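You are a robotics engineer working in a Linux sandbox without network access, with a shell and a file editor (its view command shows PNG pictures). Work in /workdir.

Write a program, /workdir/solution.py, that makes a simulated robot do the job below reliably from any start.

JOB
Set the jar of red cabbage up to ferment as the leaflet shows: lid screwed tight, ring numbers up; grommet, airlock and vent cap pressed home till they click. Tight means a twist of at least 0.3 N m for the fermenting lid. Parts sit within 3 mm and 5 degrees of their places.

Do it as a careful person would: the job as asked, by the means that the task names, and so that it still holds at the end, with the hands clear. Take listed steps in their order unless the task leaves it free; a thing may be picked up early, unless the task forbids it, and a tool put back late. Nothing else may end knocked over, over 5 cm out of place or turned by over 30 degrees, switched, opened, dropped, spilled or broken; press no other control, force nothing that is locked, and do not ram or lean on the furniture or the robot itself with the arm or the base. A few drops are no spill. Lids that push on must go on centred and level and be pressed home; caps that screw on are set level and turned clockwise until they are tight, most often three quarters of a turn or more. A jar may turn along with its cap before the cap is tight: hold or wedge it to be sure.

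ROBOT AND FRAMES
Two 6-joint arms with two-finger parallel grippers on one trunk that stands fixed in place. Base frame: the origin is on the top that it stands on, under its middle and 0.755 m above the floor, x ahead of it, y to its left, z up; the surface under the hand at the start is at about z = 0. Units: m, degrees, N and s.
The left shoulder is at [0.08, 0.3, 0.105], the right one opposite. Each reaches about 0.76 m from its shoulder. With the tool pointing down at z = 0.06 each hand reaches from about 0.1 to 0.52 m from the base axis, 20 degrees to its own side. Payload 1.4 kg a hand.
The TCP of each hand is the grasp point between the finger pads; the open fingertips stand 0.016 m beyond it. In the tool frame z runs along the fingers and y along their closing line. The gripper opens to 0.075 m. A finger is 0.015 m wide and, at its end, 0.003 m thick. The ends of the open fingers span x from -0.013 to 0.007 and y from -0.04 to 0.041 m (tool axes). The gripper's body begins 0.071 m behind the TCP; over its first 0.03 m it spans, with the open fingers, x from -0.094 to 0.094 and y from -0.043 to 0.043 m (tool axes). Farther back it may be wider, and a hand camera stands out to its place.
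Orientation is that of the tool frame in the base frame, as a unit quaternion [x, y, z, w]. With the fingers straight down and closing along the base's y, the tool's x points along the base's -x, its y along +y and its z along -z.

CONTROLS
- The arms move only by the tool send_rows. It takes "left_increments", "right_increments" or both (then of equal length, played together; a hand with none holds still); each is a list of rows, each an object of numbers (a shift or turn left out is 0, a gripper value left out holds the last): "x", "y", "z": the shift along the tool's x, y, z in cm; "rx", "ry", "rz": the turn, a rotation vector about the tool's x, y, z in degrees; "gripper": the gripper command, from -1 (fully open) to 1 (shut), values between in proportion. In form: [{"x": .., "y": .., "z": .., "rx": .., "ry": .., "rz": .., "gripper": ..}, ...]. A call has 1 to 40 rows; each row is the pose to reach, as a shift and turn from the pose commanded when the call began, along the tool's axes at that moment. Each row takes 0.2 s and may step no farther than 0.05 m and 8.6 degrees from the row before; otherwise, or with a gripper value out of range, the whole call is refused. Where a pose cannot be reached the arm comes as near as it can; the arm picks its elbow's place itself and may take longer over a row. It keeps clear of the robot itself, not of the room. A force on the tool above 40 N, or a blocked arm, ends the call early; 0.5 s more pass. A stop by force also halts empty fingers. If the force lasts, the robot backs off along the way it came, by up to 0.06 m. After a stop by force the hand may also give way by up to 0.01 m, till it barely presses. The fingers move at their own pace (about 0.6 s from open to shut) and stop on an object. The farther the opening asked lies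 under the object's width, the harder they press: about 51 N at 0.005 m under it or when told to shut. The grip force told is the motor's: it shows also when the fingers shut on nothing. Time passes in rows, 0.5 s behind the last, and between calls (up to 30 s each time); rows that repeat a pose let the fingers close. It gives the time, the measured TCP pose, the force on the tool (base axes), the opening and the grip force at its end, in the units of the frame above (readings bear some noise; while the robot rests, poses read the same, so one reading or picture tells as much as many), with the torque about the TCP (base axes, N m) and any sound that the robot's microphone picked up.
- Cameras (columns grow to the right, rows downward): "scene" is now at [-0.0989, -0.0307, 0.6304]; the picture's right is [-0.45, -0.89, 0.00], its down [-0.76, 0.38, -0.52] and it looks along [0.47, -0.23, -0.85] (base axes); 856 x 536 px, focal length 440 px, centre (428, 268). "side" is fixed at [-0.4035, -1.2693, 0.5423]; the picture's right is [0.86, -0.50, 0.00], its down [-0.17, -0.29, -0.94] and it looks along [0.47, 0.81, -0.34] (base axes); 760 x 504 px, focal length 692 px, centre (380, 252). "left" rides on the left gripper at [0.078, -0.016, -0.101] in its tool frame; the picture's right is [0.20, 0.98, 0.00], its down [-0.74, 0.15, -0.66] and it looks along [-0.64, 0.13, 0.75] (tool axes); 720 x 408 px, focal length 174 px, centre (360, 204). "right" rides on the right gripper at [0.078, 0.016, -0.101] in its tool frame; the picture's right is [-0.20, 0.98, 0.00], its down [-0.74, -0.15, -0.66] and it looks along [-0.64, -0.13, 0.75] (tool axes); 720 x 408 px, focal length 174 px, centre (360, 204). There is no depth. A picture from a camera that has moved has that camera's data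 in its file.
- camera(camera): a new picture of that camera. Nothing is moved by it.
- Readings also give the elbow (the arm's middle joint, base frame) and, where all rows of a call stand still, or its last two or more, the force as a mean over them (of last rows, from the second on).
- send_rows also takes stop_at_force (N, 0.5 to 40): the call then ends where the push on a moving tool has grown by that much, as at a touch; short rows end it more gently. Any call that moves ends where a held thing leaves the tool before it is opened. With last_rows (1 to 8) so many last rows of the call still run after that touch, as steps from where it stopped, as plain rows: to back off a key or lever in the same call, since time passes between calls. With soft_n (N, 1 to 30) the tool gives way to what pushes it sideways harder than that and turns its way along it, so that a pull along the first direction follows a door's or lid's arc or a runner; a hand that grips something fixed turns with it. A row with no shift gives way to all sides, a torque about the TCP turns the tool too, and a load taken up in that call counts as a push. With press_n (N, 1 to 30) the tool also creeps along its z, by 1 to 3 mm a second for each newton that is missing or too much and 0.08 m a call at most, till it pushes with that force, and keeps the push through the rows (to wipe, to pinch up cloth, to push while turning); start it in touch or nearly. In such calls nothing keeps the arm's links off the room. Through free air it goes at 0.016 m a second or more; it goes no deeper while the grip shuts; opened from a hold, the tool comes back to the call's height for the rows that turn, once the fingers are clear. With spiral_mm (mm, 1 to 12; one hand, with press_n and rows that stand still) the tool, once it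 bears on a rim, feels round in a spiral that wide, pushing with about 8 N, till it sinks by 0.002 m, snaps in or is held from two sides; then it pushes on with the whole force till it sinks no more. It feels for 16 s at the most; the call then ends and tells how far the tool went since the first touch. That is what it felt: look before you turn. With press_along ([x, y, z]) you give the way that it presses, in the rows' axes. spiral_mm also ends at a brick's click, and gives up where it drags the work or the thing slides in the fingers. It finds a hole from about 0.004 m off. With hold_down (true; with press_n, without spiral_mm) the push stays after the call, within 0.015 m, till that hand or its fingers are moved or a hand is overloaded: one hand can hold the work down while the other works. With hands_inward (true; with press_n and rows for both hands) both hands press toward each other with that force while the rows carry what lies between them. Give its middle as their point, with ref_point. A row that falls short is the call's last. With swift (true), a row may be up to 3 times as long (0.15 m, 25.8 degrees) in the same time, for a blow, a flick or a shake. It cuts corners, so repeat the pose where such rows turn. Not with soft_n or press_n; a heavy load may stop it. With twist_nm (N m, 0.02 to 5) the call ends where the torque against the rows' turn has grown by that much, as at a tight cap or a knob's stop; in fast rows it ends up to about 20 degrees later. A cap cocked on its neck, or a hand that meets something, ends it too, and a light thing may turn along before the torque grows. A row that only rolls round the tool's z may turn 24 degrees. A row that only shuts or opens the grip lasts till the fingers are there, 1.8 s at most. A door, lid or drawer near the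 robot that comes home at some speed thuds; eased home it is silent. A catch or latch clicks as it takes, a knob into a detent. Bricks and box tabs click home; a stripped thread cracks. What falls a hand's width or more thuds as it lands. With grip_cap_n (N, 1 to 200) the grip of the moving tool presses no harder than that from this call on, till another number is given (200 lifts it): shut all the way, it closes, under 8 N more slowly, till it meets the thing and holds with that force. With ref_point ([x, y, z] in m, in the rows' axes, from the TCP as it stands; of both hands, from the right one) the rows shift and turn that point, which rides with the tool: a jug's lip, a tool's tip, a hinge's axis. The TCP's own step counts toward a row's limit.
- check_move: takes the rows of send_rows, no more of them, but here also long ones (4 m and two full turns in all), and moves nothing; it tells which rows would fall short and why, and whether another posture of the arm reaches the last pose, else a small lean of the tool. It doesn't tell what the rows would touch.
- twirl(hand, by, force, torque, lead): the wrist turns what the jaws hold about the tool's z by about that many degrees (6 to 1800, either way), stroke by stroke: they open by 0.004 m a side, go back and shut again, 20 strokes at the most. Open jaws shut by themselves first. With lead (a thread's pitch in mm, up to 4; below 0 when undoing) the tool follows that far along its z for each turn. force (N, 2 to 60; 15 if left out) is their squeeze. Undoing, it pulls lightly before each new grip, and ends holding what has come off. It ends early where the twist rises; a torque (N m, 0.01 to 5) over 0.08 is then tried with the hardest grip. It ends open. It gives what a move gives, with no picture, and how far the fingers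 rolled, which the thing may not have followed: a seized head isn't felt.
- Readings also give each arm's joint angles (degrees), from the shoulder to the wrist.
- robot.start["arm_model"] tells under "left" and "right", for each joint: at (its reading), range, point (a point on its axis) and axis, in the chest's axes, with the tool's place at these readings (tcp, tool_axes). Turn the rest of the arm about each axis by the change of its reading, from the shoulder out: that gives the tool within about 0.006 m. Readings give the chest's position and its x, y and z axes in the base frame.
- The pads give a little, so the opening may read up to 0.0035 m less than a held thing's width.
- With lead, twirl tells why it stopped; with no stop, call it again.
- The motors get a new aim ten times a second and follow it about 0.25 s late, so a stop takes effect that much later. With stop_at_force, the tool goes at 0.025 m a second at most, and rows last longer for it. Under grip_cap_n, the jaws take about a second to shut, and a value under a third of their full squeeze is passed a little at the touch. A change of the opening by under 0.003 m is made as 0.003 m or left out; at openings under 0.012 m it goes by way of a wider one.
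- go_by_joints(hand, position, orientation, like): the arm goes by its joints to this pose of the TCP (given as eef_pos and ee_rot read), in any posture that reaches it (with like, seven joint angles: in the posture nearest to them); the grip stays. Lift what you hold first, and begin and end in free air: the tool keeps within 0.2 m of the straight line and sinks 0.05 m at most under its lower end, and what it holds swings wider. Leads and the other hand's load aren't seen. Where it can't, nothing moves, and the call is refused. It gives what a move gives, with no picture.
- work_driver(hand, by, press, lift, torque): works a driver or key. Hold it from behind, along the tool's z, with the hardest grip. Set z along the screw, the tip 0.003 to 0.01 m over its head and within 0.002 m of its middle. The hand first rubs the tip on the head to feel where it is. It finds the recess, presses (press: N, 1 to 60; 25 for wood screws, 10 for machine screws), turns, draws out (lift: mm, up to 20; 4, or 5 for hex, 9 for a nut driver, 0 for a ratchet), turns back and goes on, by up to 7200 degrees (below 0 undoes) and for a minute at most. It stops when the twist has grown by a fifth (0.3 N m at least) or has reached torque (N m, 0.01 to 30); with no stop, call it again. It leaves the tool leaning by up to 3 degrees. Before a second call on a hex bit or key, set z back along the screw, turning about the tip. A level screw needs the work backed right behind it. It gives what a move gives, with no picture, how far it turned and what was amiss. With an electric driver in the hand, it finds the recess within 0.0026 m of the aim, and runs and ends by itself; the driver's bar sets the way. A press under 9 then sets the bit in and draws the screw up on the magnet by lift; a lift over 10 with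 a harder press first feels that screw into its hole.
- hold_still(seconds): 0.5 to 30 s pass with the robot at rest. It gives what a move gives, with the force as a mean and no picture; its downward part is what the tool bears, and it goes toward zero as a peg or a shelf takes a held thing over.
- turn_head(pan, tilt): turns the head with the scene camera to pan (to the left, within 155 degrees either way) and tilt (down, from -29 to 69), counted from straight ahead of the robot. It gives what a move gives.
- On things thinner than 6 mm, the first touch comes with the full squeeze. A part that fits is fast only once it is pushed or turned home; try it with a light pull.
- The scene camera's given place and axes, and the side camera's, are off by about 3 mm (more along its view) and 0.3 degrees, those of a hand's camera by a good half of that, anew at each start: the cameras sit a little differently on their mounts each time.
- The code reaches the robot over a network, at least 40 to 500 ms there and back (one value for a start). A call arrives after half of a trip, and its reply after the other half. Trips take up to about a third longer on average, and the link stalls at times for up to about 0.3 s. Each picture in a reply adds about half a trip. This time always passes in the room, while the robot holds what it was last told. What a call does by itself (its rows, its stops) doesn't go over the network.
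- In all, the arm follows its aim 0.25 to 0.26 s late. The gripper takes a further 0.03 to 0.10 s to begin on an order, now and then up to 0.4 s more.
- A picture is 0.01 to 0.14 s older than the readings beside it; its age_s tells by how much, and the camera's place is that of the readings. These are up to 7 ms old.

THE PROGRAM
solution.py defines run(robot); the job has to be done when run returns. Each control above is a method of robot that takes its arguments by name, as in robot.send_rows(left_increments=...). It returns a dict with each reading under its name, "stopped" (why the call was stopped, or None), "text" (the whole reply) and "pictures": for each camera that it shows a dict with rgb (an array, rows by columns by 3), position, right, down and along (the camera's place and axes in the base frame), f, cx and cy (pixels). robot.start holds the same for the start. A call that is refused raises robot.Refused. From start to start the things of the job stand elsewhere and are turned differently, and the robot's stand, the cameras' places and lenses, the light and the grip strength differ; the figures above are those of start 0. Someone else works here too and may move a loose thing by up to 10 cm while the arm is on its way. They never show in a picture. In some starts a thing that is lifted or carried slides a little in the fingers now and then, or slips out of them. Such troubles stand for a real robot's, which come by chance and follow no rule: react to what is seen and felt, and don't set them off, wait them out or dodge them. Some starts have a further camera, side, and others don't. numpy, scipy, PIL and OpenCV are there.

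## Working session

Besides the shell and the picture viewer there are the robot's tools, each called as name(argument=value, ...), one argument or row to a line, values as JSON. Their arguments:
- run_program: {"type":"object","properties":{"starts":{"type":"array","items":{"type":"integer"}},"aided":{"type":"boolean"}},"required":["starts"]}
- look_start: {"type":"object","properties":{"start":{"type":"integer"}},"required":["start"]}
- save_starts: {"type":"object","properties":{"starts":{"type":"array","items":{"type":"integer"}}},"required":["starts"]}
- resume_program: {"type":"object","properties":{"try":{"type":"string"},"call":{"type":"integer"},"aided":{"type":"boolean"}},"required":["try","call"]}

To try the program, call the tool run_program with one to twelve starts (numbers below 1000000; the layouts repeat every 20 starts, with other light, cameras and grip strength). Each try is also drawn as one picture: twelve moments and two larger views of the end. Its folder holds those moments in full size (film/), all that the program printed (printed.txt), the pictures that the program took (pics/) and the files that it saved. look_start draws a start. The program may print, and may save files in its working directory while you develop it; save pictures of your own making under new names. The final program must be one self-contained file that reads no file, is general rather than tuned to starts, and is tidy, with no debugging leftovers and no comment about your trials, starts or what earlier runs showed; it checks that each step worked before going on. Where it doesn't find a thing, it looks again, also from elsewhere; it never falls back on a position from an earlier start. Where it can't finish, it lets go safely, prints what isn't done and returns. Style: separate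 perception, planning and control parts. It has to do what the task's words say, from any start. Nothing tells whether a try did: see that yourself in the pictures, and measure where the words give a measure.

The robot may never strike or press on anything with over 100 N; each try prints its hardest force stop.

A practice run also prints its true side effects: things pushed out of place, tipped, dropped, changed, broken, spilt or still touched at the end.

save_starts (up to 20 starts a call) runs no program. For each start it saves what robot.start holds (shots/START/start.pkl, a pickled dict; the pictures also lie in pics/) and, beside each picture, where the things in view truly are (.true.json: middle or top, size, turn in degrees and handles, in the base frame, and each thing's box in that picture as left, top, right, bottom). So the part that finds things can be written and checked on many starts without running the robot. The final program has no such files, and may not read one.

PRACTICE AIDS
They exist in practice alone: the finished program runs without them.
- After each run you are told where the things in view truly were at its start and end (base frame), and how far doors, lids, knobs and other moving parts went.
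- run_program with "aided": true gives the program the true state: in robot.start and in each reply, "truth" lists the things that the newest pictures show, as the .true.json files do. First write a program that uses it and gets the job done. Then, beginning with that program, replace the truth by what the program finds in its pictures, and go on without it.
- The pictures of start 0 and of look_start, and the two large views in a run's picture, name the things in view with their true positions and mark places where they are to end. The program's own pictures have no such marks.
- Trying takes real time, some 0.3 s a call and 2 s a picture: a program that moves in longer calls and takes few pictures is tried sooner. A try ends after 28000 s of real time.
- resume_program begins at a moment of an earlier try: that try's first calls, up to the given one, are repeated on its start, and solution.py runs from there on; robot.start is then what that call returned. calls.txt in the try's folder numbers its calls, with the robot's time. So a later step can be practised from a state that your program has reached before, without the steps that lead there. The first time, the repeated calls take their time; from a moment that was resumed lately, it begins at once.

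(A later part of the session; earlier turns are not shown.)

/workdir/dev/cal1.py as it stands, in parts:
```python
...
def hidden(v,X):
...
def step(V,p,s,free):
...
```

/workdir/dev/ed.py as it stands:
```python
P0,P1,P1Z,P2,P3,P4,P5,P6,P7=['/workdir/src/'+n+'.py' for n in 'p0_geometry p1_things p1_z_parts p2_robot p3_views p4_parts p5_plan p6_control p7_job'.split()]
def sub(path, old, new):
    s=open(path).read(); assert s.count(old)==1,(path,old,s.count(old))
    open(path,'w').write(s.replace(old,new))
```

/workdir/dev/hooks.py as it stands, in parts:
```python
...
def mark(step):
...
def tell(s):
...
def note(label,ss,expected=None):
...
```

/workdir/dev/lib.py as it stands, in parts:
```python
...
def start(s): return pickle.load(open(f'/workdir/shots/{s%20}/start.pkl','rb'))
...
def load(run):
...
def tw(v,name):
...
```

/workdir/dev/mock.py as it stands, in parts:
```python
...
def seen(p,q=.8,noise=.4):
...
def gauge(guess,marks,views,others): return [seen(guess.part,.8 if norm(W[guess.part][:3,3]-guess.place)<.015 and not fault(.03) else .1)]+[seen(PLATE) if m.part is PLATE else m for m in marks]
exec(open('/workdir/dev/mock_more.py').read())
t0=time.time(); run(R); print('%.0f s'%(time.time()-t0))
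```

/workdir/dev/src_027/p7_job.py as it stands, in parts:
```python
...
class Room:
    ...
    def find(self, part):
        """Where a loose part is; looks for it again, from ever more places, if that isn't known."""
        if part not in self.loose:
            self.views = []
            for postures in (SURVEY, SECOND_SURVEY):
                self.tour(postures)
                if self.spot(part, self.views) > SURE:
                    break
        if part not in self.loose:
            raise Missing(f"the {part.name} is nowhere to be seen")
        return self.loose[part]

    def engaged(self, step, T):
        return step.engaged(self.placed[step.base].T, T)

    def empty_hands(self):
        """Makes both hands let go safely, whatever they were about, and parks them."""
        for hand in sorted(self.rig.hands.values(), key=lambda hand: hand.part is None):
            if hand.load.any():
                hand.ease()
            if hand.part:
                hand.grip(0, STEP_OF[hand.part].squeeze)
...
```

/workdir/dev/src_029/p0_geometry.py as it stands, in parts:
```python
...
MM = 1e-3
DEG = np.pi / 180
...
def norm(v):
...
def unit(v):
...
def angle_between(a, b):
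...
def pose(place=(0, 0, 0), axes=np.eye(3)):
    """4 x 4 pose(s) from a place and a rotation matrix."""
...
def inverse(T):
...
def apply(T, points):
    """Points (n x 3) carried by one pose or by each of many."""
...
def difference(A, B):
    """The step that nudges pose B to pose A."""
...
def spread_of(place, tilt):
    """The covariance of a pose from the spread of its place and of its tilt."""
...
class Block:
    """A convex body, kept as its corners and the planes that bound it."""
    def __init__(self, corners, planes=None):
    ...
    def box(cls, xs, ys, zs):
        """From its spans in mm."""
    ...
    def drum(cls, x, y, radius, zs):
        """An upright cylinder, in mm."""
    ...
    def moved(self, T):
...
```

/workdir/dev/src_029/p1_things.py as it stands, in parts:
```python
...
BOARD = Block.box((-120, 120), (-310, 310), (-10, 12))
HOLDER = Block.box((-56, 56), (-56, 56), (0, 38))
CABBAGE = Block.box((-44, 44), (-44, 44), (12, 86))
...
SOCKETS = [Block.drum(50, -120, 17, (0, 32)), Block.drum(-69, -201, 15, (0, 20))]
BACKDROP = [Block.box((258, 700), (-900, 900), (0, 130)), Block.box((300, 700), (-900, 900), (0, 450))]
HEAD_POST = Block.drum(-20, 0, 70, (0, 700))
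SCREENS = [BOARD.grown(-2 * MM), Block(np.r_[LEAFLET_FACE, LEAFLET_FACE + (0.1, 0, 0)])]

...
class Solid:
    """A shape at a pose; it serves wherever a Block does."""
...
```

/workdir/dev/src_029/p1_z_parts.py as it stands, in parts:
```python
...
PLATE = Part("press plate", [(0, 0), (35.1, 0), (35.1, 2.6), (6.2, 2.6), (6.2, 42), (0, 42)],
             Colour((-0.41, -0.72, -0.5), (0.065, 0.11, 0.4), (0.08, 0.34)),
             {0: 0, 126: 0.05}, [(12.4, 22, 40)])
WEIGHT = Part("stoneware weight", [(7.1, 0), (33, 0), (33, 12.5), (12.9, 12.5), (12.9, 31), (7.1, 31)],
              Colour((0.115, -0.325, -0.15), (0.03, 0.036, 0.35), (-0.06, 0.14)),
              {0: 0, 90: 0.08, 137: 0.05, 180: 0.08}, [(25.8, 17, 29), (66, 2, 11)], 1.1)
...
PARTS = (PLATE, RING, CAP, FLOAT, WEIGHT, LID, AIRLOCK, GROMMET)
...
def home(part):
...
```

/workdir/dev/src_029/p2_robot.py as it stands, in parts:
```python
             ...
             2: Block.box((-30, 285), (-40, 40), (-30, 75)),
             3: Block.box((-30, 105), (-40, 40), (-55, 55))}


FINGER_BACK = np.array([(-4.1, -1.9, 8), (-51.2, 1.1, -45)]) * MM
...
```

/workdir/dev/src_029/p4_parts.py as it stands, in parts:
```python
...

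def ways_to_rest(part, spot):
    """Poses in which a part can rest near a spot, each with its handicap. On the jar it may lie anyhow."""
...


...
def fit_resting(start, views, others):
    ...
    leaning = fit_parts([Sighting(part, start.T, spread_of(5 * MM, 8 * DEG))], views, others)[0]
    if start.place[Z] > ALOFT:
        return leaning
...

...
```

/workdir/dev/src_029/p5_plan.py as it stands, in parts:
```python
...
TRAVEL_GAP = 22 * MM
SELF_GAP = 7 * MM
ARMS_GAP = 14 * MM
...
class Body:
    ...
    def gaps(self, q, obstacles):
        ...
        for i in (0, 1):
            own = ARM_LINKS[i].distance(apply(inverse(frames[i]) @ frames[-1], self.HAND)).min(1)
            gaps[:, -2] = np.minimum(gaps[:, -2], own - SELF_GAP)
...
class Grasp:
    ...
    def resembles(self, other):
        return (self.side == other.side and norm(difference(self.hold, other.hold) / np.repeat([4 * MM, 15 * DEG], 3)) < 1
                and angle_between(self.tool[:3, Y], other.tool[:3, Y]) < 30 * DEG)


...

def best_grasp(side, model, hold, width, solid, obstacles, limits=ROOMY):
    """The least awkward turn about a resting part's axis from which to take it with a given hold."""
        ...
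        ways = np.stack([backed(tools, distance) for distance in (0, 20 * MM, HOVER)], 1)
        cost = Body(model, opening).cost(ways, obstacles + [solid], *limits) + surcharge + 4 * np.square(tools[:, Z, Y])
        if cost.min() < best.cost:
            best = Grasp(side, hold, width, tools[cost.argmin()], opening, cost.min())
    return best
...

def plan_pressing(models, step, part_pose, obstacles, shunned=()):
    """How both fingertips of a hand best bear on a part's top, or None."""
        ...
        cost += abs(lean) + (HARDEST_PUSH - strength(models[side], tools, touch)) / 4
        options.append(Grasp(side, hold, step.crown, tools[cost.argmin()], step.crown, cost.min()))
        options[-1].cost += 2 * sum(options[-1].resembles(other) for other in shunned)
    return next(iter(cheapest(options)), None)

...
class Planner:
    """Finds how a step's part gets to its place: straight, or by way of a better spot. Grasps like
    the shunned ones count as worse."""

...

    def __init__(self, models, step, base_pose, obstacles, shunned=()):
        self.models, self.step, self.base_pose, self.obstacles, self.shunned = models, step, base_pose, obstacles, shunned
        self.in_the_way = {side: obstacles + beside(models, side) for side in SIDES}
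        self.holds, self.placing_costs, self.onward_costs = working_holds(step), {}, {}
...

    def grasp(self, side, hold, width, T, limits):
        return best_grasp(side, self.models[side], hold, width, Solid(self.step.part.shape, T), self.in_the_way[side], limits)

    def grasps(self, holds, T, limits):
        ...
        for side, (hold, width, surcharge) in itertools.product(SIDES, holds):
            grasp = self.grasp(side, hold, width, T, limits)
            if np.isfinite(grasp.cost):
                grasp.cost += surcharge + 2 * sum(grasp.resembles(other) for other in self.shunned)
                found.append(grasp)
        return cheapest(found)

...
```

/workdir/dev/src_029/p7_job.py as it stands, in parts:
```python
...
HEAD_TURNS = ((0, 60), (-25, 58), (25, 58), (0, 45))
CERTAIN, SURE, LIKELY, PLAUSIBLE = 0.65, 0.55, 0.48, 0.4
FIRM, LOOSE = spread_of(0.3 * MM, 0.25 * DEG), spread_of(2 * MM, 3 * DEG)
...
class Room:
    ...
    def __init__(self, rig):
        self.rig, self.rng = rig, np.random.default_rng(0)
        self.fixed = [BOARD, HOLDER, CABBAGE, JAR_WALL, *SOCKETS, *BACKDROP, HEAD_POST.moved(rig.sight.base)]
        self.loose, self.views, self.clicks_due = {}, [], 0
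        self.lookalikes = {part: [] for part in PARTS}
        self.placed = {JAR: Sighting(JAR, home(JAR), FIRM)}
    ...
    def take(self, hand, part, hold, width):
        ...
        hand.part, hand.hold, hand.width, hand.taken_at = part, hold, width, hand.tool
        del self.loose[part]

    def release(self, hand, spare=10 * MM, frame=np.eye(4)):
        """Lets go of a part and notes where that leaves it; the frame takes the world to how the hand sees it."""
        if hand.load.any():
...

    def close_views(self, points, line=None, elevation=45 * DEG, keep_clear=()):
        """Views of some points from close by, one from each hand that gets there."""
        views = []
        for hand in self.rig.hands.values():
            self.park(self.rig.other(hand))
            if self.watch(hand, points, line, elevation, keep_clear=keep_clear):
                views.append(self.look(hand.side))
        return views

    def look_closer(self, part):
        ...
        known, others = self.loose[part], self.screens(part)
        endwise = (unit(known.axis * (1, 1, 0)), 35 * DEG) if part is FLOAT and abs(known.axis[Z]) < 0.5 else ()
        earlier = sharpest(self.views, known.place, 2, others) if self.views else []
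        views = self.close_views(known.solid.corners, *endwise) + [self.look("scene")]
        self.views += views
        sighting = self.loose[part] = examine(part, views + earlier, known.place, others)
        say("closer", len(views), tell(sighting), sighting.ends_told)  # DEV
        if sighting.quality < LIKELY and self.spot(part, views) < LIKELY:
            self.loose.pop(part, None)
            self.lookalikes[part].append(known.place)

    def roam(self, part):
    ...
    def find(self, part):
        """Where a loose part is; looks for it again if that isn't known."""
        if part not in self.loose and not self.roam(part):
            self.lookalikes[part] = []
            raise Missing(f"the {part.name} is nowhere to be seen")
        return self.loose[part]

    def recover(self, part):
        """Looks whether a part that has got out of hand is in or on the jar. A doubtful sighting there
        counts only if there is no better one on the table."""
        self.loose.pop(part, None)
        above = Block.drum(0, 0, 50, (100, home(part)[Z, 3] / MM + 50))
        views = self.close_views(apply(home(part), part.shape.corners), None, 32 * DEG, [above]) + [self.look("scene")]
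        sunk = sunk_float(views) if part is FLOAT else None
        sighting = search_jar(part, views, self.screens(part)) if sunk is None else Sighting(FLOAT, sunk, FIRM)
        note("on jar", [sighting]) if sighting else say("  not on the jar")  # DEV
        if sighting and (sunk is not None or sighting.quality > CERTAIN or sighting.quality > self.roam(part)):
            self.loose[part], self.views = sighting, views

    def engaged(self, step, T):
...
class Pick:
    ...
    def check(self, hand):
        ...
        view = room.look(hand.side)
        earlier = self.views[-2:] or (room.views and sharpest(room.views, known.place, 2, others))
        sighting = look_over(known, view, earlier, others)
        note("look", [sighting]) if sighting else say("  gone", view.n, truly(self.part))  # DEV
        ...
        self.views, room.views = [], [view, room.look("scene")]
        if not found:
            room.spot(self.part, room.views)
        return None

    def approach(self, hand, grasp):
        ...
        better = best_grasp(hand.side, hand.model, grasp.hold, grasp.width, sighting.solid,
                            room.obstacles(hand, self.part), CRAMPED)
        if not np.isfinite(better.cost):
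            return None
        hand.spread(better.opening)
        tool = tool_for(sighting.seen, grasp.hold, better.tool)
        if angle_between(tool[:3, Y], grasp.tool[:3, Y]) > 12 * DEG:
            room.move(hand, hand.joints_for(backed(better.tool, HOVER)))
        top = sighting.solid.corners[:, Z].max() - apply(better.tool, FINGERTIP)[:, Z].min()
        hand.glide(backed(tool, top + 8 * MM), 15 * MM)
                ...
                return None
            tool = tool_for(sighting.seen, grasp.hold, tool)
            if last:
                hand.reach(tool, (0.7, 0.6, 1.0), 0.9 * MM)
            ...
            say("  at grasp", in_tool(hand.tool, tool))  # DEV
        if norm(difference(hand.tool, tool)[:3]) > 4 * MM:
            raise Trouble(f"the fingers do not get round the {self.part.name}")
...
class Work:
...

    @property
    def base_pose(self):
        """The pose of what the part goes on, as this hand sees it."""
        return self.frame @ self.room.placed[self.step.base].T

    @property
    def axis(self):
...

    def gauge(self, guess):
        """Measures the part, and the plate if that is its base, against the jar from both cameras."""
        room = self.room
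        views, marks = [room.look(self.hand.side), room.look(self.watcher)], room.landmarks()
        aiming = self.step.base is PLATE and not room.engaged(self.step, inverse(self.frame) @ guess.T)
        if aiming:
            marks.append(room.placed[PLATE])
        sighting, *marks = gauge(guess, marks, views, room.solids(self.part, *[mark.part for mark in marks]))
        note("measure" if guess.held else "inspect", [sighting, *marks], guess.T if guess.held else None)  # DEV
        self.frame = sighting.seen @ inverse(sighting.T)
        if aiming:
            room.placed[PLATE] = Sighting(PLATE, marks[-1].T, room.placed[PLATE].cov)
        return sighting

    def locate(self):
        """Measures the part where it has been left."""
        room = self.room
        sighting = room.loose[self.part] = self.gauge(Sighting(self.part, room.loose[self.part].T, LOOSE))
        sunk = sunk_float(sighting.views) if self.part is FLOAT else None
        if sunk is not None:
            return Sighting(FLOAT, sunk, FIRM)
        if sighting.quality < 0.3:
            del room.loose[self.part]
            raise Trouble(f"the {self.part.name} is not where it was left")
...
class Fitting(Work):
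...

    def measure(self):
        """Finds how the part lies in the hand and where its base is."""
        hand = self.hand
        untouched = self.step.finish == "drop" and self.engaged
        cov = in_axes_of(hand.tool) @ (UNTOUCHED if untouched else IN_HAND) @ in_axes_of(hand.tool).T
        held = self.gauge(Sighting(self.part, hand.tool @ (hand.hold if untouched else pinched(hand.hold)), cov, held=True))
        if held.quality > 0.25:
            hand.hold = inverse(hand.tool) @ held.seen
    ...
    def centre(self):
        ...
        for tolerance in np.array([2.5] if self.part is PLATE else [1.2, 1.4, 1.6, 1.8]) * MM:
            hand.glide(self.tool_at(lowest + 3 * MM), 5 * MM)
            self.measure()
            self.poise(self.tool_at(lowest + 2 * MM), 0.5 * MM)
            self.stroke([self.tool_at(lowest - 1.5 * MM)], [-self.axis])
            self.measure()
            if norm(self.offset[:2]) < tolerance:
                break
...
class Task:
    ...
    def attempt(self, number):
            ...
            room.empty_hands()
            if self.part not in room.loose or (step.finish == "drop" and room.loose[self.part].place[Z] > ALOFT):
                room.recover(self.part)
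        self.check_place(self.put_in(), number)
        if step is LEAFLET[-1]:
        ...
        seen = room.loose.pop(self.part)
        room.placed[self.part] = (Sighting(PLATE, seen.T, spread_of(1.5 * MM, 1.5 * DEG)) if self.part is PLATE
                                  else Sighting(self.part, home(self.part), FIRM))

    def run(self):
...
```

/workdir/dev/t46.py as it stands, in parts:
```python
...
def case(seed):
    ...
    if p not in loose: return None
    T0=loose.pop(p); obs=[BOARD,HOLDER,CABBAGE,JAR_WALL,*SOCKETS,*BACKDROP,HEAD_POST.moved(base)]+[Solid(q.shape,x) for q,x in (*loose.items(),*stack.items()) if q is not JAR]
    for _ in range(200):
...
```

```bash
cd /workdir && cat > /tmp/e.py <<'EOF'
import sys; sys.path.insert(0,'/workdir/dev')
from ed import *
# self collision
sub(P1,'''HEAD_POST = Block.drum(-20, 0, 70, (0, 700))
''','')
sub(P2,'''             3: Block.box((-30, 105), (-40, 40), (-55, 55))}

''','''             3: Block.box((-30, 105), (-40, 40), (-55, 55))}
TRUNK = [Block.drum(-20, 0, 70, (0, 700)), Block.box((13, 107), (198, 402), (0, 58)), Block.box((13, 107), (-402, -198), (0, 58))]
''')
sub(P5,'SELF_GAP = 7 * MM','SELF_GAP = 8 * MM')
sub(P5,'''apply(inverse(frames[i]) @ frames[-1], self.HAND)).min(1)''','''apply(inverse(frames[i]) @ frames[-1], self.points)).min(1)''')
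sub(P7,'''*BACKDROP, HEAD_POST.moved(rig.sight.base)]''','''*BACKDROP, *(b.moved(rig.sight.base) for b in TRUNK)]''')
# shunning
sub(P5,'''        return (self.side == other.side and norm(difference(self.hold, other.hold) / np.repeat([4 * MM, 15 * DEG], 3)) < 1
                and angle_between(self.tool[:3, Y], other.tool[:3, Y]) < 30 * DEG)
''','''        """Whether it is much like another grasp, for each tool pose of that."""
        alike = self.side == other.side and norm(difference(self.hold, other.hold) / np.repeat([4 * MM, 15 * DEG], 3)) < 1
        return alike & (angle_between(self.tool[:3, Y], other.tool[..., :3, Y]) < 30 * DEG)

    def blame(self, failed):
        """What it costs to be like grasps that have failed: something after one of them, too much after two."""
        count = sum(other.resembles(self) * 1 for other in failed)
        return np.where(count < 2, 2.0 * count, np.inf)
''')
sub(P5,'''def best_grasp(side, model, hold, width, solid, obstacles, limits=ROOMY):''','''def best_grasp(side, model, hold, width, solid, obstacles, limits, failed=()):''')
sub(P5,'''        cost = Body(model, opening).cost(ways, obstacles + [solid], *limits) + surcharge + 4 * np.square(tools[:, Z, Y])
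''','''        cost = Body(model, opening).cost(ways, obstacles + [solid], *limits) + surcharge + 4 * np.square(tools[:, Z, Y])
        cost += Grasp(side, hold, width, tools).blame(failed)
''')
sub(P5,'''        options.append(Grasp(side, hold, step.crown, tools[cost.argmin()], step.crown, cost.min()))
        options[-1].cost += 2 * sum(options[-1].resembles(other) for other in shunned)
''','''        cost += np.minimum(Grasp(side, hold, step.crown, tools).blame(failed), 4)
        options.append(Grasp(side, hold, step.crown, tools[cost.argmin()], step.crown, cost.min()))
''')
sub(P5,'def plan_pressing(models, step, part_pose, obstacles, shunned=()):','def plan_pressing(models, step, part_pose, obstacles, failed):')
sub(P5,'''    """Finds how a step's part gets to its place: straight, or by way of a better spot. Grasps like
    the shunned ones count as worse."""''','''    """Finds how a step's part gets to its place: straight, or by way of a better spot. It shuns grasps
    like those that have failed."""''')
sub(P5,'''    def __init__(self, models, step, base_pose, obstacles, shunned=()):
        self.models, self.step, self.base_pose, self.obstacles, self.shunned = models, step, base_pose, obstacles, shunned
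''','''    def __init__(self, models, step, base_pose, obstacles, failed=()):
        self.models, self.step, self.base_pose, self.obstacles, self.failed = models, step, base_pose, obstacles, failed
''')
sub(P5,'''    def grasp(self, side, hold, width, T, limits):
        return best_grasp(side, self.models[side], hold, width, Solid(self.step.part.shape, T), self.in_the_way[side], limits)
''','''    def grasp(self, side, hold, width, T, limits, failed=()):
        solid = Solid(self.step.part.shape, T)
        return best_grasp(side, self.models[side], hold, width, solid, self.in_the_way[side], limits, failed)
''')
sub(P5,'''            grasp = self.grasp(side, hold, width, T, limits)
            if np.isfinite(grasp.cost):
                grasp.cost += surcharge + 2 * sum(grasp.resembles(other) for other in self.shunned)
                found.append(grasp)
''','''            found.append(self.grasp(side, hold, width, T, limits, self.failed))
            found[-1].cost += surcharge
''')
s=open(P7).read().replace('shunned','failed'); open(P7,'w').write(s)
EOF
python3 /tmp/e.py; grep -n "HEAD_POST" dev/*.py | cut -c1-60
```

```text
dev/e7.py:19:        if L.arm.margin(q)>3*DEG and -.02<L.bod
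dev/t18.py:18:        obs=[BOARD,HOLDER,CABBAGE,JAR_WALL,*SO
dev/t19.py:7:        obs=[BOARD,HOLDER,CABBAGE,JAR_WALL,*SOC
dev/t20.py:15:        elif kind=='post': g=[b.gaps(q,[HEAD_P
dev/t20.py:29:    if k in('self','post') and 'meet' in t and
dev/t22.py:3:obs=[BOARD,HOLDER,CABBAGE,JAR_WALL,*SOCKETS,*BA
dev/t23.py:3:obs=[BOARD,HOLDER,CABBAGE,JAR_WALL,*SOCKETS,*BA
dev/t30.py:14:    return [BOARD,HOLDER,CABBAGE,JAR_WALL,*SOC
dev/t46.py:10:    T0=loose.pop(p); obs=[BOARD,HOLDER,CABBAGE
```

```bash
cd /workdir && cat > /tmp/e.py <<'EOF'
import sys; sys.path.insert(0,'/workdir/dev')
from ed import *
sub(P2,'''TRUNK = [Block.drum(-20, 0, 70, (0, 700)), Block.box((13, 107), (198, 402), (0, 58)), Block.box((13, 107), (-402, -198), (0, 58))]
''','''PEDESTAL = Block.box((-47, 47), (-102, 102), (-105, -47))  # Under the foot of an arm.
HEAD_POST = Block.drum(-20, 0, 70, (0, 700))
''')
sub(P7,'''        self.fixed = [BOARD, HOLDER, CABBAGE, JAR_WALL, *SOCKETS, *BACKDROP, *(b.moved(rig.sight.base) for b in TRUNK)]
''','''        trunk = [HEAD_POST] + [PEDESTAL.moved(pose(hand.arm.foot)) for hand in rig.hands.values()]
        self.fixed = [BOARD, HOLDER, CABBAGE, JAR_WALL, *SOCKETS, *BACKDROP, *(b.moved(rig.sight.base) for b in trunk)]
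''')
sub(P4,'''def ways_to_rest(part, spot):''','''def bedded(part, T):
    """A guess that the plate, or the weight on it, lies level on the cabbage, under a pose."""
    return Sighting(part, pose(T[:3, 3] * (1, 1, 0)) @ home(part), spread_of(np.array([1.5, 1.5, 0.4]) * MM, 0.3 * DEG))


def ways_to_rest(part, spot):''')
EOF
python3 /tmp/e.py; sed -i 's/HEAD_POST.moved(base)\]/HEAD_POST.moved(base),*(PEDESTAL.moved(base@pose((.06,y,.105))) for y in(.3,-.3))]/' dev/t30.py dev/t46.py dev/t18.py
cat > dev/t73.py <<'EOF'
"""plate / weight inspect and aiming with bedded prior"""
from t24 import fits,mk
from lib import *
import t24
def say(*a): pass
import lib; lib.say=say
from multiprocessing import Pool
def job(run):
    L=load(run); out=[]; plate=None
    for f in fits(run):
        if f['tag'] not in('press plate','stoneware weight') or len(f['views'])<2: continue
        V=[mk(L[n],L[n]['T']) for n in f['views']]; P={p.name:p for p in(*PARTS,JAR)}; name,T,q=f['parts'][0]; p=P[name]; jar=Sighting(JAR,home(JAR),FIRM)
        if f['label']=='inspect':
            others=[Solid(PLATE.shape,home(PLATE))] if p is WEIGHT else []
            s=gauge(bedded(p,T),[jar],V,others)[0]; true=tw(V[0],name)/MM
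            out.append(('I',run,name[-5:],q,s.quality,T[:3,3]/MM-true,s.place/MM-true))
            if p is PLATE: plate=s.T
        elif f['label']=='measure' and len(f['parts'])==3 and plate is not None:
            ss=gauge(Sighting(p,T,IN_HAND),[jar,bedded(PLATE,plate)],V,[]); plate=ss[-1].T; true=tw(V[0],'press plate')/MM; tip=[(0,0,.021)]; ws=T[:3,3]/MM-tw(V[0],name)/MM
            out.append(('A',run,'',f['parts'][2][2],ss[-1].quality,apply(f['parts'][2][1],tip)[0]/MM-true-(0,0,21),apply(plate,tip)[0]/MM-true-(0,0,21)))
    return out
if __name__=='__main__':
    runs=sorted(os.path.basename(d) for d in glob.glob('/workdir/runs/02[79]_*'))
    R=sum(Pool(2).map(job,runs),[])
    for r in R:
        if r[0]=='I' and (r[3]>r[4]+.02 or r[3]<.45): print(*r[:3],'%.2f %.2f'%r[3:5],np.round(r[5],1),np.round(r[6],1))
    for kind,nm in(('I','plate'),('I','eight'),('A','')):
        a=np.array([np.r_[r[5],r[6],r[3],r[4]] for r in R if r[0]==kind and r[2]==nm]); print(kind,nm,len(a),'mean',a.mean(0),'rms',np.sqrt((a**2).mean(0))[:6],'max',np.abs(a).max(0)[:6],'minq',a[:,6:].min(0))
EOF
export OMP_NUM_THREADS=1 OPENBLAS_NUM_THREADS=1; time python3 dev/t73.py
```

```text
I 027_start76 plate 0.44 0.49 [-0.3  0.2  1.8] [-0.1  0.1  0.9]
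I 027_start79 plate 0.42 0.51 [-0.  -0.3  2.3] [ 0.4 -0.2  1. ]
I 027_start92 plate 0.34 0.34 [0.2 1.  3.1] [0.6 0.5 0.8]
I 029_start86 plate 0.40 0.46 [-0.7 -0.1  2.5] [-0.3  0.1  0.9]
I 029_start92 plate 0.33 0.32 [-0.7 -0.3  5.4] [0.4 0.1 0.7]
I 029_start96 plate 0.44 0.48 [-0.1  0.6  3.7] [0.2 0.7 0.9]
I plate 25 mean [-0.033  0.151  2.123  0.264  0.19   0.837  0.512  0.549] rms [0.367 0.403 2.327 0.39  0.404 0.842] max [0.714 0.97  5.374 0.682 0.704 1.021] minq [0.325 0.325]
I eight 28 mean [0.014 0.048 0.311 0.036 0.035 0.182 0.694 0.701] rms [0.327 0.3   0.367 0.337 0.296 0.205] max [0.717 0.781 0.719 0.706 0.71  0.404] minq [0.548 0.587]
A  83 mean [-1.98   0.085  3.392  0.385  0.067  0.843  0.445  0.463] rms [2.88  1.998 3.724 0.591 0.378 0.851] max [7.038 3.858 6.478 1.573 1.581 1.068] minq [0.349 0.282]
real	0m39.695s
user	1m11.747s
sys	0m1.:00s
```

```bash
cd /workdir && cat > /tmp/e.py <<'EOF'
import sys; sys.path.insert(0,'/workdir/dev')
from ed import *
sub(P7,'CERTAIN, SURE, LIKELY, PLAUSIBLE = 0.65, 0.55, 0.48, 0.4','CERTAIN, SURE, LIKELY, PLAUSIBLE, FAINT = 0.65, 0.55, 0.48, 0.4, 0.25')
sub(P7,'''    def gauge(self, guess):
        """Measures the part, and the plate if that is its base, against the jar from both cameras."""
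        room = self.room
        views, marks = [room.look(self.hand.side), room.look(self.watcher)], room.landmarks()
        aiming = self.step.base is PLATE and not room.engaged(self.step, inverse(self.frame) @ guess.T)
        if aiming:
            marks.append(room.placed[PLATE])
        sighting, *marks = gauge(guess, marks, views, room.solids(self.part, *[mark.part for mark in marks]))
        note("measure" if guess.held else "inspect", [sighting, *marks], guess.T if guess.held else None)  # DEV
        self.frame = sighting.seen @ inverse(sighting.T)
        if aiming:
            room.placed[PLATE] = Sighting(PLATE, marks[-1].T, room.placed[PLATE].cov)
        return sighting

    def locate(self):
        """Measures the part where it has been left."""
        room = self.room
        sighting = room.loose[self.part] = self.gauge(Sighting(self.part, room.loose[self.part].T, LOOSE))
        sunk = sunk_float(sighting.views) if self.part is FLOAT else None
        if sunk is not None:
            return Sighting(FLOAT, sunk, FIRM)
        if sighting.quality < 0.3:
''','''    def gauge(self, guess, *less_likely):
        """Measures the part, and the plate if that is its base, against the jar from both cameras."""
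        room = self.room
        views, marks = [room.look(self.hand.side), room.look(self.watcher)], room.landmarks()
        aiming = self.step.base is PLATE and not room.engaged(self.step, inverse(self.frame) @ guess.T)
        if aiming:
            marks.append(room.placed[PLATE])
        others = room.solids(self.part, *[mark.part for mark in marks])
        fits = [gauge(start, marks, views, others) for start in (guess, *less_likely)]
        sighting, *marks = max(fits, key=lambda fit: fit[0].quality + 0.08 * (fit is fits[0]))
        note("measure" if guess.held else "inspect", [sighting, *marks], guess.T if guess.held else None)  # DEV
        self.frame = sighting.seen @ inverse(sighting.T)
        if aiming:
            room.placed[PLATE] = bedded(PLATE, marks[-1].T)
        return sighting

    def locate(self):
        """Measures the part where it has been left."""
        room = self.room
        left = Sighting(self.part, room.loose[self.part].T, LOOSE)
        sighting = self.gauge(bedded(self.part, left.T), left) if self.step.finish == "loose" else self.gauge(left)
        room.loose[self.part] = sighting
        sunk = sunk_float(sighting.views) if self.part is FLOAT else None
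        if sunk is not None:
            return Sighting(FLOAT, sunk, FIRM)
        if sighting.quality < (FAINT if self.part is PLATE else FAINT + 0.05):
''')
sub(P7,'''        if sighting.quality < (FAINT if self.part is PLATE else FAINT + 0.05):
''','''        if sighting.quality < FAINT:
''')
sub(P7,'''    def measure(self):
        """Finds how the part lies in the hand and where its base is."""
        hand = self.hand
        untouched = self.step.finish == "drop" and self.engaged
''','''    def measure(self, untouched=False):
        """Finds how the part lies in the hand and where its base is. A part that has gone in untouched
        can hardly have moved in the hand, and may be hidden."""
        hand = self.hand
        untouched = untouched or (self.step.finish == "drop" and self.engaged)
''')
sub(P7,'''        if held.quality > 0.25:''','''        if held.quality > FAINT:''')
sub(P7,'''            hand.glide(self.tool_at(lowest + 3 * MM), 5 * MM)
            self.measure()
            self.poise(self.tool_at(lowest + 2 * MM), 0.5 * MM)
            self.stroke([self.tool_at(lowest - 1.5 * MM)], [-self.axis])
            self.measure()
''','''            hand.glide(self.tool_at(lowest + 3 * MM), 5 * MM)
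            self.measure(self.part is PLATE)
            self.poise(self.tool_at(lowest + 2 * MM), 0.5 * MM)
            self.stroke([self.tool_at(lowest - 1.5 * MM)], [-self.axis])
            self.measure(self.part is PLATE)
''')
sub(P7,'''        room.placed[self.part] = (Sighting(PLATE, seen.T, spread_of(1.5 * MM, 1.5 * DEG)) if self.part is PLATE
                                  else Sighting(self.part, home(self.part), FIRM))
''','''        room.placed[self.part] = bedded(PLATE, seen.T) if self.part is PLATE else Sighting(self.part, home(self.part), FIRM)
''')
# finding a part that has been in hand
sub(P7,'''        self.loose, self.views, self.clicks_due = {}, [], 0
''','''        self.loose, self.handled, self.views, self.clicks_due = {}, set(), [], 0
''')
sub(P7,'''        del self.loose[part]

    def release''','''        del self.loose[part]
        self.handled.add(part)

    def release''')
sub(P7,'''    def close_views(self, points, line=None, elevation=45 * DEG, keep_clear=()):
        """Views of some points from close by, one from each hand that gets there."""
        views = []
        for hand in self.rig.hands.values():
            self.park(self.rig.other(hand))
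            if self.watch(hand, points, line, elevation, keep_clear=keep_clear):
                views.append(self.look(hand.side))
        return views
''','''    def close_views(self, points, line, elevation, hiding=(), keep_clear=()):
        """Views of some points from each hand that gets close to them, and from the head."""
        views = []
        for hand in self.rig.hands.values():
            self.park(self.rig.other(hand))
            if self.watch(hand, points, line, elevation, hiding, keep_clear):
                views.append(self.look(hand.side))
        return views + [self.look("scene")]
''')
sub(P7,'''        endwise = (unit(known.axis * (1, 1, 0)), 35 * DEG) if part is FLOAT and abs(known.axis[Z]) < 0.5 else ()
        earlier = sharpest(self.views, known.place, 2, others) if self.views else []
        views = self.close_views(known.solid.corners, *endwise) + [self.look("scene")]
        self.views += views
        sighting = self.loose[part] = examine(part, views + earlier, known.place, others)
        say("closer", len(views), tell(sighting), sighting.ends_told)  # DEV
        if sighting.quality < LIKELY and self.spot(part, views) < LIKELY:
            self.loose.pop(part, None)
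            self.lookalikes[part].append(known.place)
''','''        line = unit(known.axis * (1, 1, 0)) if part is FLOAT and abs(known.axis[Z]) < 0.5 else None
        earlier = sharpest(self.views, known.place, 2, others) if self.views else []
        views = self.close_views(known.solid.corners, line, (45 if line is None else 35) * DEG, self.solids(part))
        self.views += views
        fits = examine(part, views + earlier, known.place, others), righted(fit_resting(known, views + earlier, others), known)
        sighting = self.loose[part] = max(fits, key=lambda fit: fit.quality)
        say("closer", len(views), tell(sighting), sighting.ends_told)  # DEV
        if known.aloft and sighting.quality < PLAUSIBLE:
            del self.loose[part]
        elif not known.aloft and sighting.quality < LIKELY and self.spot(part, views) < LIKELY:
            self.loose.pop(part, None)
            self.lookalikes[part].append(known.place)
''')
sub(P7,'''        if part not in self.loose and not self.roam(part):
            self.lookalikes[part] = []
            raise Missing(f"the {part.name} is nowhere to be seen")
        return self.loose[part]

    def recover(self, part):
        """Looks whether a part that has got out of hand is in or on the jar. A doubtful sighting there
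        counts only if there is no better one on the table."""
        self.loose.pop(part, None)
        above = Block.drum(0, 0, 50, (100, home(part)[Z, 3] / MM + 50))
        views = self.close_views(apply(home(part), part.shape.corners), None, 32 * DEG, [above]) + [self.look("scene")]
        sunk = sunk_float(views) if part is FLOAT else None
        sighting = search_jar(part, views, self.screens(part)) if sunk is None else Sighting(FLOAT, sunk, FIRM)
        note("on jar", [sighting]) if sighting else say("  not on the jar")  # DEV
        if sighting and (sunk is not None or sighting.quality > CERTAIN or sighting.quality > self.roam(part)):
            self.loose[part], self.views = sighting, views
''','''        if part not in self.loose:
            (self.recover if part in self.handled else self.roam)(part)
        if part not in self.loose:
            self.lookalikes[part] = []
            raise Missing(f"the {part.name} is nowhere to be seen")
        return self.loose[part]

    def recover(self, part):
        """Looks for a part that has got out of hand, first in and on the jar. A doubtful sighting there
        counts only if there is no better one on the table."""
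        above = Block.drum(0, 0, 50, (100, home(part)[Z, 3] / MM + 50))
        views = self.close_views(apply(home(part), part.shape.corners), None, 32 * DEG, keep_clear=[above])
        sunk = sunk_float(views) if part is FLOAT else None
        sighting = search_jar(part, views, self.screens(part)) if sunk is None else Sighting(FLOAT, sunk, FIRM)
        note("on jar", [sighting]) if sighting else say("  not on the jar")  # DEV
        quality = 1.0 if sunk is not None else sighting.quality if sighting else 0.0
        if quality > CERTAIN or quality > self.roam(part):
            self.loose[part], self.views = sighting, views
''')
sub(P7,'''            if self.part not in room.loose or (step.finish == "drop" and room.loose[self.part].place[Z] > ALOFT):
                room.recover(self.part)
''','''            if step.finish == "drop" and self.part in room.loose and room.loose[self.part].aloft:
                del room.loose[self.part]
''')
sub(P4,'''    @property
    def quality(self):''','''    @property
    def aloft(self):
        return self.place[Z] > ALOFT

    @property
    def quality(self):''')
sub(P4,'''    if start.place[Z] > ALOFT:''','''    if start.aloft:''')
# Pick
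sub(P7,'''        plan = (grasp, True) if grasp else room.planner(self.step, self.failed).plan(room.find(part).T)
        if plan is None:
''','''        plan = (grasp, True) if grasp else room.planner(self.step, self.failed).plan(room.find(part).T)
        if plan is None and self.failed:
            self.failed.clear()
            plan = room.planner(self.step).plan(room.find(part).T)
        if plan is None:
''')
sub(P7,'''        if len(self.failed) >= MOST_GRASPS:
            raise Trouble(f"no way of taking the {part.name} has worked")
''','')
sub(P7,'''        earlier = self.views[-2:] or (room.views and sharpest(room.views, known.place, 2, others))
''','''        earlier = (self.views or room.views) and sharpest(self.views or room.views, known.place, 2, others)
''')
sub(P7,'''        if not found:
            room.spot(self.part, room.views)
        return None
''','''        if not found and known.aloft:
            del room.loose[self.part]
        elif not found:
            room.spot(self.part, room.views)
        return None

    def aim(self, hand, hold, sighting, tool):
        """The tool's pose for the part as it is now seen: tilted with it, unless that crowds the hand."""
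        tilted, pads = tool_for(sighting.seen, hold, tool), [(0, 0, 10 * MM)]
        shifted = pose((apply(tilted, pads) - apply(tool, pads))[0]) @ tool
        costs = hand.body.cost(np.array([[tilted], [shifted]]), self.room.obstacles(hand, self.part), *CRAMPED)
        return shifted if costs[1] + 1 < costs[0] else tilted
''')
sub(P7,'''                            room.obstacles(hand, self.part), CRAMPED)
        if not np.isfinite(better.cost):
            return None
        hand.spread(better.opening)
        tool = tool_for(sighting.seen, grasp.hold, better.tool)
        if angle_between(tool[:3, Y], grasp.tool[:3, Y]) > 12 * DEG:
            room.move(hand, hand.joints_for(backed(better.tool, HOVER)))
''','''                            room.obstacles(hand, self.part), CRAMPED, self.failed[:-1])
        if not np.isfinite(better.cost):
            return None
        self.failed[-1] = better
        hand.spread(better.opening)
        tool = tool_for(sighting.seen, grasp.hold, better.tool)
        if angle_between(tool[:3, Y], grasp.tool[:3, Y]) > 12 * DEG:
            room.move(hand, hand.joints_for(backed(better.tool, HOVER)))
''')
sub(P7,'''            tool = tool_for(sighting.seen, grasp.hold, tool)
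            if last:''','''            tool = self.aim(hand, grasp.hold, sighting, tool)
            if last:''')
sub(P7,'''        if norm(difference(hand.tool, tool)[:3]) > 4 * MM:''','''        if norm((inverse(tool) @ hand.tool)[:3, 3] * (1, 0.5, 1)) > 4 * MM:''')
EOF
python3 /tmp/e.py; grep -n "MOST_GRASPS" src/*; sed -n '/^class Pick/,/^class Work/p' src/p7_job.py
```

```text
src/p7_job.py:18:ATTEMPTS, MOST_GRASPS, MOST_PRESSINGS = 8, 12, 4
class Pick:
    """Takes hold of a loose part, so that it can be put in its place."""

    def __init__(self, room, step, failed):
        self.room, self.step, self.part, self.failed = room, step, step.part, failed
        self.views = []

    def plan(self):
        """Gives a grasp, and whether the part can go straight to its place with it. Before any
        detour, and where the sighting or the part's top is in doubt, it is looked at from close by."""
        room, part = self.room, self.part
        known = room.find(part)
        doubtful = 0 < known.quality < SURE or (part in (FLOAT, RING) and not known.ends_told and known.axis[Z] < 0.5)
        grasp = None if doubtful else room.planner(self.step, self.failed).transfer(known.T)
        if grasp is None and len(self.views) < 2:
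            room.look_closer(part)
            self.views = sharpest(room.views, room.find(part).place, 2, room.screens(part))
        plan = (grasp, True) if grasp else room.planner(self.step, self.failed).plan(room.find(part).T)
        if plan is None and self.failed:
            self.failed.clear()
            plan = room.planner(self.step).plan(room.find(part).T)
        if plan is None:
            del room.loose[part]
            raise Trouble(f"no hand can take the {part.name}")
        say("grasp", "direct" if plan[1] else "SHIFT", plan[0].side, "lean %.0f width %.0f cost %.1f" % (np.arctan2(-plan[0].hold[0, 2], -plan[0].hold[2, 2]) / DEG, plan[0].width / MM, plan[0].cost))  # DEV
        return plan

    def check(self, hand):
        """Looks at the part again. Gives its sighting, or None if it does not lie as it was thought to."""
        room = self.room
        known, others = room.loose[self.part], room.screens(self.part)
        view = room.look(hand.side)
        earlier = (self.views or room.views) and sharpest(self.views or room.views, known.place, 2, others)
        sighting = look_over(known, view, earlier, others)
        note("look", [sighting]) if sighting else say("  gone", view.n, truly(self.part))  # DEV
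        found = sighting is not None and sighting.quality > PLAUSIBLE
        if found:
            room.loose[self.part] = sighting
            if norm(sighting.place - known.place) < 12 * MM and angle_between(sighting.axis, known.axis) < 20 * DEG:
                self.views.append(view)
                return sighting
        self.views, room.views = [], [view, room.look("scene")]
        if not found and known.aloft:
            del room.loose[self.part]
        elif not found:
            room.spot(self.part, room.views)
        return None

    def aim(self, hand, hold, sighting, tool):
        """The tool's pose for the part as it is now seen: tilted with it, unless that crowds the hand."""
        tilted, pads = tool_for(sighting.seen, hold, tool), [(0, 0, 10 * MM)]
        shifted = pose((apply(tilted, pads) - apply(tool, pads))[0]) @ tool
        costs = hand.body.cost(np.array([[tilted], [shifted]]), self.room.obstacles(hand, self.part), *CRAMPED)
        return shifted if costs[1] + 1 < costs[0] else tilted

    def approach(self, hand, grasp):
        """Brings open fingers round the part. Gives its pose as the hand sees it, or None if it has moved."""
        room = self.room
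        room.park(room.rig.other(hand))
        hand.spread(grasp.opening)
        room.move(hand, hand.joints_for(backed(grasp.tool, HOVER)))
        sighting = self.check(hand)
        if sighting is None:
            return None
        better = best_grasp(hand.side, hand.model, grasp.hold, grasp.width, sighting.solid,
                            room.obstacles(hand, self.part), CRAMPED, self.failed[:-1])
        if not np.isfinite(better.cost):
            return None
        self.failed[-1] = better
        hand.spread(better.opening)
        tool = tool_for(sighting.seen, grasp.hold, better.tool)
        if angle_between(tool[:3, Y], grasp.tool[:3, Y]) > 12 * DEG:
            room.move(hand, hand.joints_for(backed(better.tool, HOVER)))
        top = sighting.solid.corners[:, Z].max() - apply(better.tool, FINGERTIP)[:, Z].min()
        hand.glide(backed(tool, top + 8 * MM), 15 * MM)
        for last in (False, True):
            sighting = self.check(hand)
            if sighting is None:
                hand.glide(backed(tool, HOVER), 15 * MM)
                return None
            tool = self.aim(hand, grasp.hold, sighting, tool)
            if last:
                hand.reach(tool, (0.7, 0.6, 1.0), 0.9 * MM)
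            else:
                hand.glide(backed(tool, 1 * MM))
            say("  at grasp", in_tool(hand.tool, tool))  # DEV
        if norm((inverse(tool) @ hand.tool)[:3, 3] * (1, 0.5, 1)) > 4 * MM:
            raise Trouble(f"the fingers do not get round the {self.part.name}")
        return sighting.seen

    def run(self):
        """Gives the hand that holds the part: lifted, unless it sits on its base already."""
        room = self.room
        for _ in range(7):
            grasp, direct = self.plan()
            hand = room.rig.hands[grasp.side]
            self.failed.append(grasp)
            seen = self.approach(hand, grasp)
            if seen is None:
                self.failed.pop()
                continue
            engaged, hold = room.engaged(self.step, room.loose[self.part].T), inverse(hand.tool) @ seen
            across_axis = np.allclose(pinched(grasp.hold), grasp.hold)
            room.take(hand, self.part, pinched(hold) if across_axis else hold, grasp.width)
            if not (direct and engaged):
                hand.glide(backed(hand.tool, HOVER - 10 * MM), 12 * MM)
            if direct:
                return hand
            room.set_down(hand)
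            self.views = []
        raise Trouble(f"the {self.part.name} could not be approached")


class Work:
```

```bash
cd /workdir && python3 - <<'EOF'
import re,glob,collections,numpy as np
for lab in('inspect','measure','look'):
  D=collections.defaultdict(list)
  for f in glob.glob('runs/02[679]_*/log.txt'):
    for l in open(f):
        m=re.search(lab+r' c\d+ pics \[.*?\] (\w+) q([\d.-]+) \(m([\d.-]+) s([\d.]+) sh([\d.]+)',l)
        if m: D[m[1]].append([float(x) for x in m.groups()[1:]])
  for k,v in D.items():
    v=np.array(v); print(lab,k,len(v),'q',np.percentile(v[:,0],[0,3,10,50]).round(2),'m',np.percentile(v[:,1],[0,3,10,50]).round(2))
EOF
```

```text
inspect plate 37 q [0.33 0.34 0.43 0.56] m [0.18 0.2  0.21 0.41]
inspect weight 40 q [0.55 0.61 0.63 0.72] m [0.32 0.34 0.44 0.54]
inspect lid 36 q [0.59 0.6  0.62 0.71] m [0.43 0.43 0.48 0.61]
inspect ring 34 q [0.66 0.71 0.73 0.78] m [0.56 0.6  0.65 0.72]
inspect grommet 66 q [0.59 0.61 0.67 0.78] m [0.38 0.46 0.52 0.72]
inspect airlock 33 q [0.51 0.52 0.55 0.67] m [0.28 0.32 0.34 0.54]
inspect float 29 q [0.12 0.13 0.14 0.21] m [-0.02 -0.01 -0.    0.  ]
inspect cap 58 q [0.73 0.74 0.76 0.81] m [0.56 0.64 0.73 0.81]
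measure plate 183 q [0.27 0.33 0.41 0.62] m [0.05 0.1  0.2  0.47]
measure weight 267 q [0.47 0.5  0.56 0.62] m [0.14 0.2  0.25 0.41]
measure lid 264 q [0.47 0.55 0.6  0.68] m [0.32 0.41 0.46 0.58]
measure ring 137 q [0.23 0.53 0.56 0.65] m [-0.06  0.41  0.44  0.53]
measure grommet 136 q [0.35 0.4  0.44 0.56] m [0.05 0.17 0.25 0.4 ]
measure airlock 128 q [0.44 0.48 0.54 0.67] m [0.18 0.23 0.39 0.58]
measure float 144 q [0.23 0.45 0.56 0.72] m [0.04 0.5  0.56 0.71]
measure cap 116 q [0.62 0.67 0.7  0.78] m [0.45 0.5  0.55 0.65]
look plate 112 q [0.06 0.59 0.74 0.85] m [0.   0.51 0.76 0.88]
look weight 126 q [0.41 0.56 0.68 0.78] m [0.21 0.41 0.52 0.65]
look lid 115 q [0.1  0.71 0.74 0.84] m [0.02 0.77 0.8  0.88]
look ring 130 q [0.57 0.7  0.74 0.81] m [0.52 0.64 0.68 0.78]
look grommet 125 q [0.33 0.49 0.59 0.75] m [0.01 0.37 0.45 0.65]
look airlock 109 q [0.08 0.47 0.56 0.72] m [-0.03  0.38  0.51  0.67]
look float 105 q [0.67 0.71 0.74 0.85] m [0.57 0.64 0.73 0.82]
look cap 121 q [0.26 0.34 0.62 0.79] m [0.25 0.33 0.52 0.72]
```

```bash
cd /workdir && cat > /tmp/e.py <<'EOF'
import sys; sys.path.insert(0,'/workdir/dev')
from ed import *
sub(P7,'''        if sighting.quality < FAINT:
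            del room.loose''','''        if sighting.quality < (FAINT if self.part is PLATE else PLAUSIBLE):
            del room.loose''')
sub(P7,'''        room, part = self.room, self.part
        known = room.find(part)
        doubtful''','''        room, part = self.room, self.part
        if len(self.failed) >= MOST_GRASPS:
            raise Trouble(f"no way of taking the {part.name} has worked")
        known = room.find(part)
        doubtful''')
EOF
python3 /tmp/e.py; grep -E -A2 "look .* (cap|lid|plate|airlock) q0\.[0-3]|measure .* ring q0\.[0-3]" runs/02[79]_*/log.txt | cut -c1-175 | head -50; cat dev/mock_more.py
```

```text
def search_jar(part,views,others): return seen(part) if W[part][2,3]>.07 else None
_s=search
def search(part,views,*a,**k): return None if W[part][2,3]>.07 else _s(part,views)
```

```bash
cd /workdir && grep -E -B2 -A3 "look .* (cap|lid|plate|airlock) q0\.[0-3]|measure .* ring q0\.[0-3]" runs/026_*/log.txt | cut -c1-175 | head -40; export OMP_NUM_THREADS=1 OPENBLAS_NUM_THREADS=1; (timeout 500 python3 dev/mock.py 7 0 1 | tail -12) & (timeout 500 python3 dev/mock.py 16 1 2 | tail -30); wait
```

```text
runs/026_start60/log.txt-== airlock t=473 resume at 274 cpu 36
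runs/026_start60/log.txt-grasp plan_transfer right lean 75 cost 2.7
runs/026_start60/log.txt:  look c280 pics [89] airlock q0.08 (m0.00 s0.14 sh1.0) at [ -61.4 -459.2   13.8] tilt 91.0 | true [-136. -467.   16.] tilt 90
runs/026_start60/log.txt-spot airlock airlock q0.68 (m0.49 s0.81 sh1.9) at [-137.  -463.3   17.9] tilt 92.8 | true [-136. -467.   16.] tilt 90
runs/026_start60/log.txt-grasp plan_transfer right lean 75 cost 2.4
runs/026_start60/log.txt-  look c283 pics [91, 89, 90] airlock q0.67 (m0.57 s0.74 sh2.9) at [-136.  -462.2   17. ] tilt 91.6 | true [-136. -467.   16.] tilt 90
--
runs/026_start62/log.txt-== press plate t=34 resume at 18 cpu 7
runs/026_start62/log.txt-grasp plan_transfer right lean 30 cost 1.8
runs/026_start62/log.txt:  look c23 pics [12] plate q0.06 (m0.00 s0.10 sh1.0) at [140.2 -10.3  31.7] tilt 21.3 | true [164. -61.  21.] tilt 0
runs/026_start62/log.txt-spot press plate plate q0.91 (m0.97 s0.87 sh2.0) at [163.3 -61.2  23.1] tilt 0.1 | true [164. -61.  21.] tilt 0
runs/026_start62/log.txt-grasp plan_transfer right lean 22 cost 1.4
runs/026_start62/log.txt-  look c26 pics [14, 12, 13] plate q0.88 (m0.97 s0.82 sh3.0) at [163.8 -61.3  21.3] tilt 0.7 | true [164. -61.  21.] tilt 0
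--
runs/026_start64/log.txt-== airlock t=648 resume at 306 cpu 40
runs/026_start64/log.txt-grasp plan_transfer right lean -65 cost 7.1
runs/026_start64/log.txt:  look c312 pics [97] airlock q0.10 (m-0.03 s0.19 sh1.0) at [114.5 -22.1  29.5] tilt 85.4 | true [97. -1. 28.] tilt 90
runs/026_start64/log.txt-spot airlock airlock q0.61 (m0.63 s0.59 sh1.0) at [88.6 -4.6 21.7] tilt 100.6 | true [97. -1. 28.] tilt 90
runs/026_start64/log.txt-spot airlock airlock q0.55 (m0.46 s0.61 sh2.5) at [274.2 244.3  16.6] tilt 86.9 | true [97. -1. 28.] tilt 90
runs/026_start64/log.txt-TROUBLE no hand can take the airlock true [97. -1. 28.] tilt 90
--
runs/026_start67/log.txt-== fermenting lid t=164 resume at 117 cpu 17
runs/026_start67/log.txt-grasp plan_transfer right lean 30 cost 3.7
runs/026_start67/log.txt:  look c123 pics [50] lid q0.10 (m0.02 s0.15 sh1.0) at [-76.2 243.5  34.1] tilt 3.5 | true [-64. 153.  37.] tilt 0
runs/026_start67/log.txt-spot fermenting lid None
runs/026_start67/log.txt-spot fermenting lid lid q0.89 (m0.89 s0.89 sh2.9) at [-63.2 153.1  35.2] tilt 0.8 | true [-64. 153.  37.] tilt 0
runs/026_start67/log.txt-grasp plan_transfer right lean 22 cost 3.6
--
runs/026_start67/log.txt-spot vent cap cap q0.84 (m0.76 s0.89 sh1.0) at [ 92.2 -25.7  13.3] tilt 0.7 | true [ 95. -34.  18.] tilt 0
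runs/026_start67/log.txt-grasp plan_transfer right lean 44 cost 8.0
runs/026_start67/log.txt:  look c451 pics [148, 146] cap q0.26 (m0.32 s0.22 sh2.0) at [ 92.4 -27.2  17.2] tilt 0.2 | true [ 95. -34.  18.] tilt 0
runs/026_start67/log.txt-spot vent cap cap q0.73 (m0.78 s0.70 sh1.0) at [ 92.9 -30.   14. ] tilt 3.5 | true [ 95. -34.  18.] tilt 0
runs/026_start67/log.txt-grasp plan_transfer right lean 44 cost 7.3
runs/026_start67/log.txt-  look c454 pics [150, 148] cap q0.86 (m0.88 s0.84 sh2.0) at [ 93.4 -32.9  17. ] tilt 1.3 | true [ 95. -34.  18.] tilt 0
--
runs/026_start70/log.txt-spot vent cap cap q0.70 (m0.51 s0.82 sh1.3) at [ -38.  -262.3   13.5] tilt 0.7 | true [ -42. -257.   18.] tilt 0
runs/026_start70/log.txt-grasp plan_transfer left lean 36 cost 3.0
runs/026_start70/log.txt:  look c420 pics [141, 139, 140] cap q0.32 (m0.33 s0.31 sh2.3) at [ -39.  -261.3   17.6] tilt 0.6 | true [ -42. -257.   18.] tilt 0
runs/026_start70/log.txt-spot vent cap cap q0.82 (m0.78 s0.84 sh2.0) at [ -39.4 -259.9   12.7] tilt 3.0 | true [ -42. -257.   18.] tilt 0
runs/026_start70/log.txt-grasp plan_transfer left lean 36 cost 2.9
== press plate calls 20
== stoneware weight calls 54
== fermenting lid calls 92
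== day counter ring calls 208
TROUBLE the fingers did not close on the day counter ring [ 111. -173.   17.] 
== grommet calls 256
== airlock calls 307
FAULT stop
TROUBLE force [  0.  -0. 203.] 
== airlock float calls 361
FAULT stop
TROUBLE force [  0.  -0. 259.] 
  setting down at [ -70.  -130.    21.8] [ 0.9 -0.5  0. ] cost 6.9250282942771255
== vent cap calls 421
END calls 478 [0.3 0.8 0.5 0.2 0.1 0.4 0.  0.7] turn 534 snapped 3 min gap 3
34 s
== press plate calls 20
== stoneware weight calls 56
== fermenting lid calls 94
== day counter ring calls 210
  setting down at [-60. 140.  17.] [-0.  0.  1.] cost 5.163696513642019
== grommet calls 269
== airlock calls 319
== airlock float calls 360
== vent cap calls 389
END calls 440 [0.7 0.2 0.1 0.4 0.5 0.5 0.  1. ] turn 532 snapped 3 min gap 2
39 s
```

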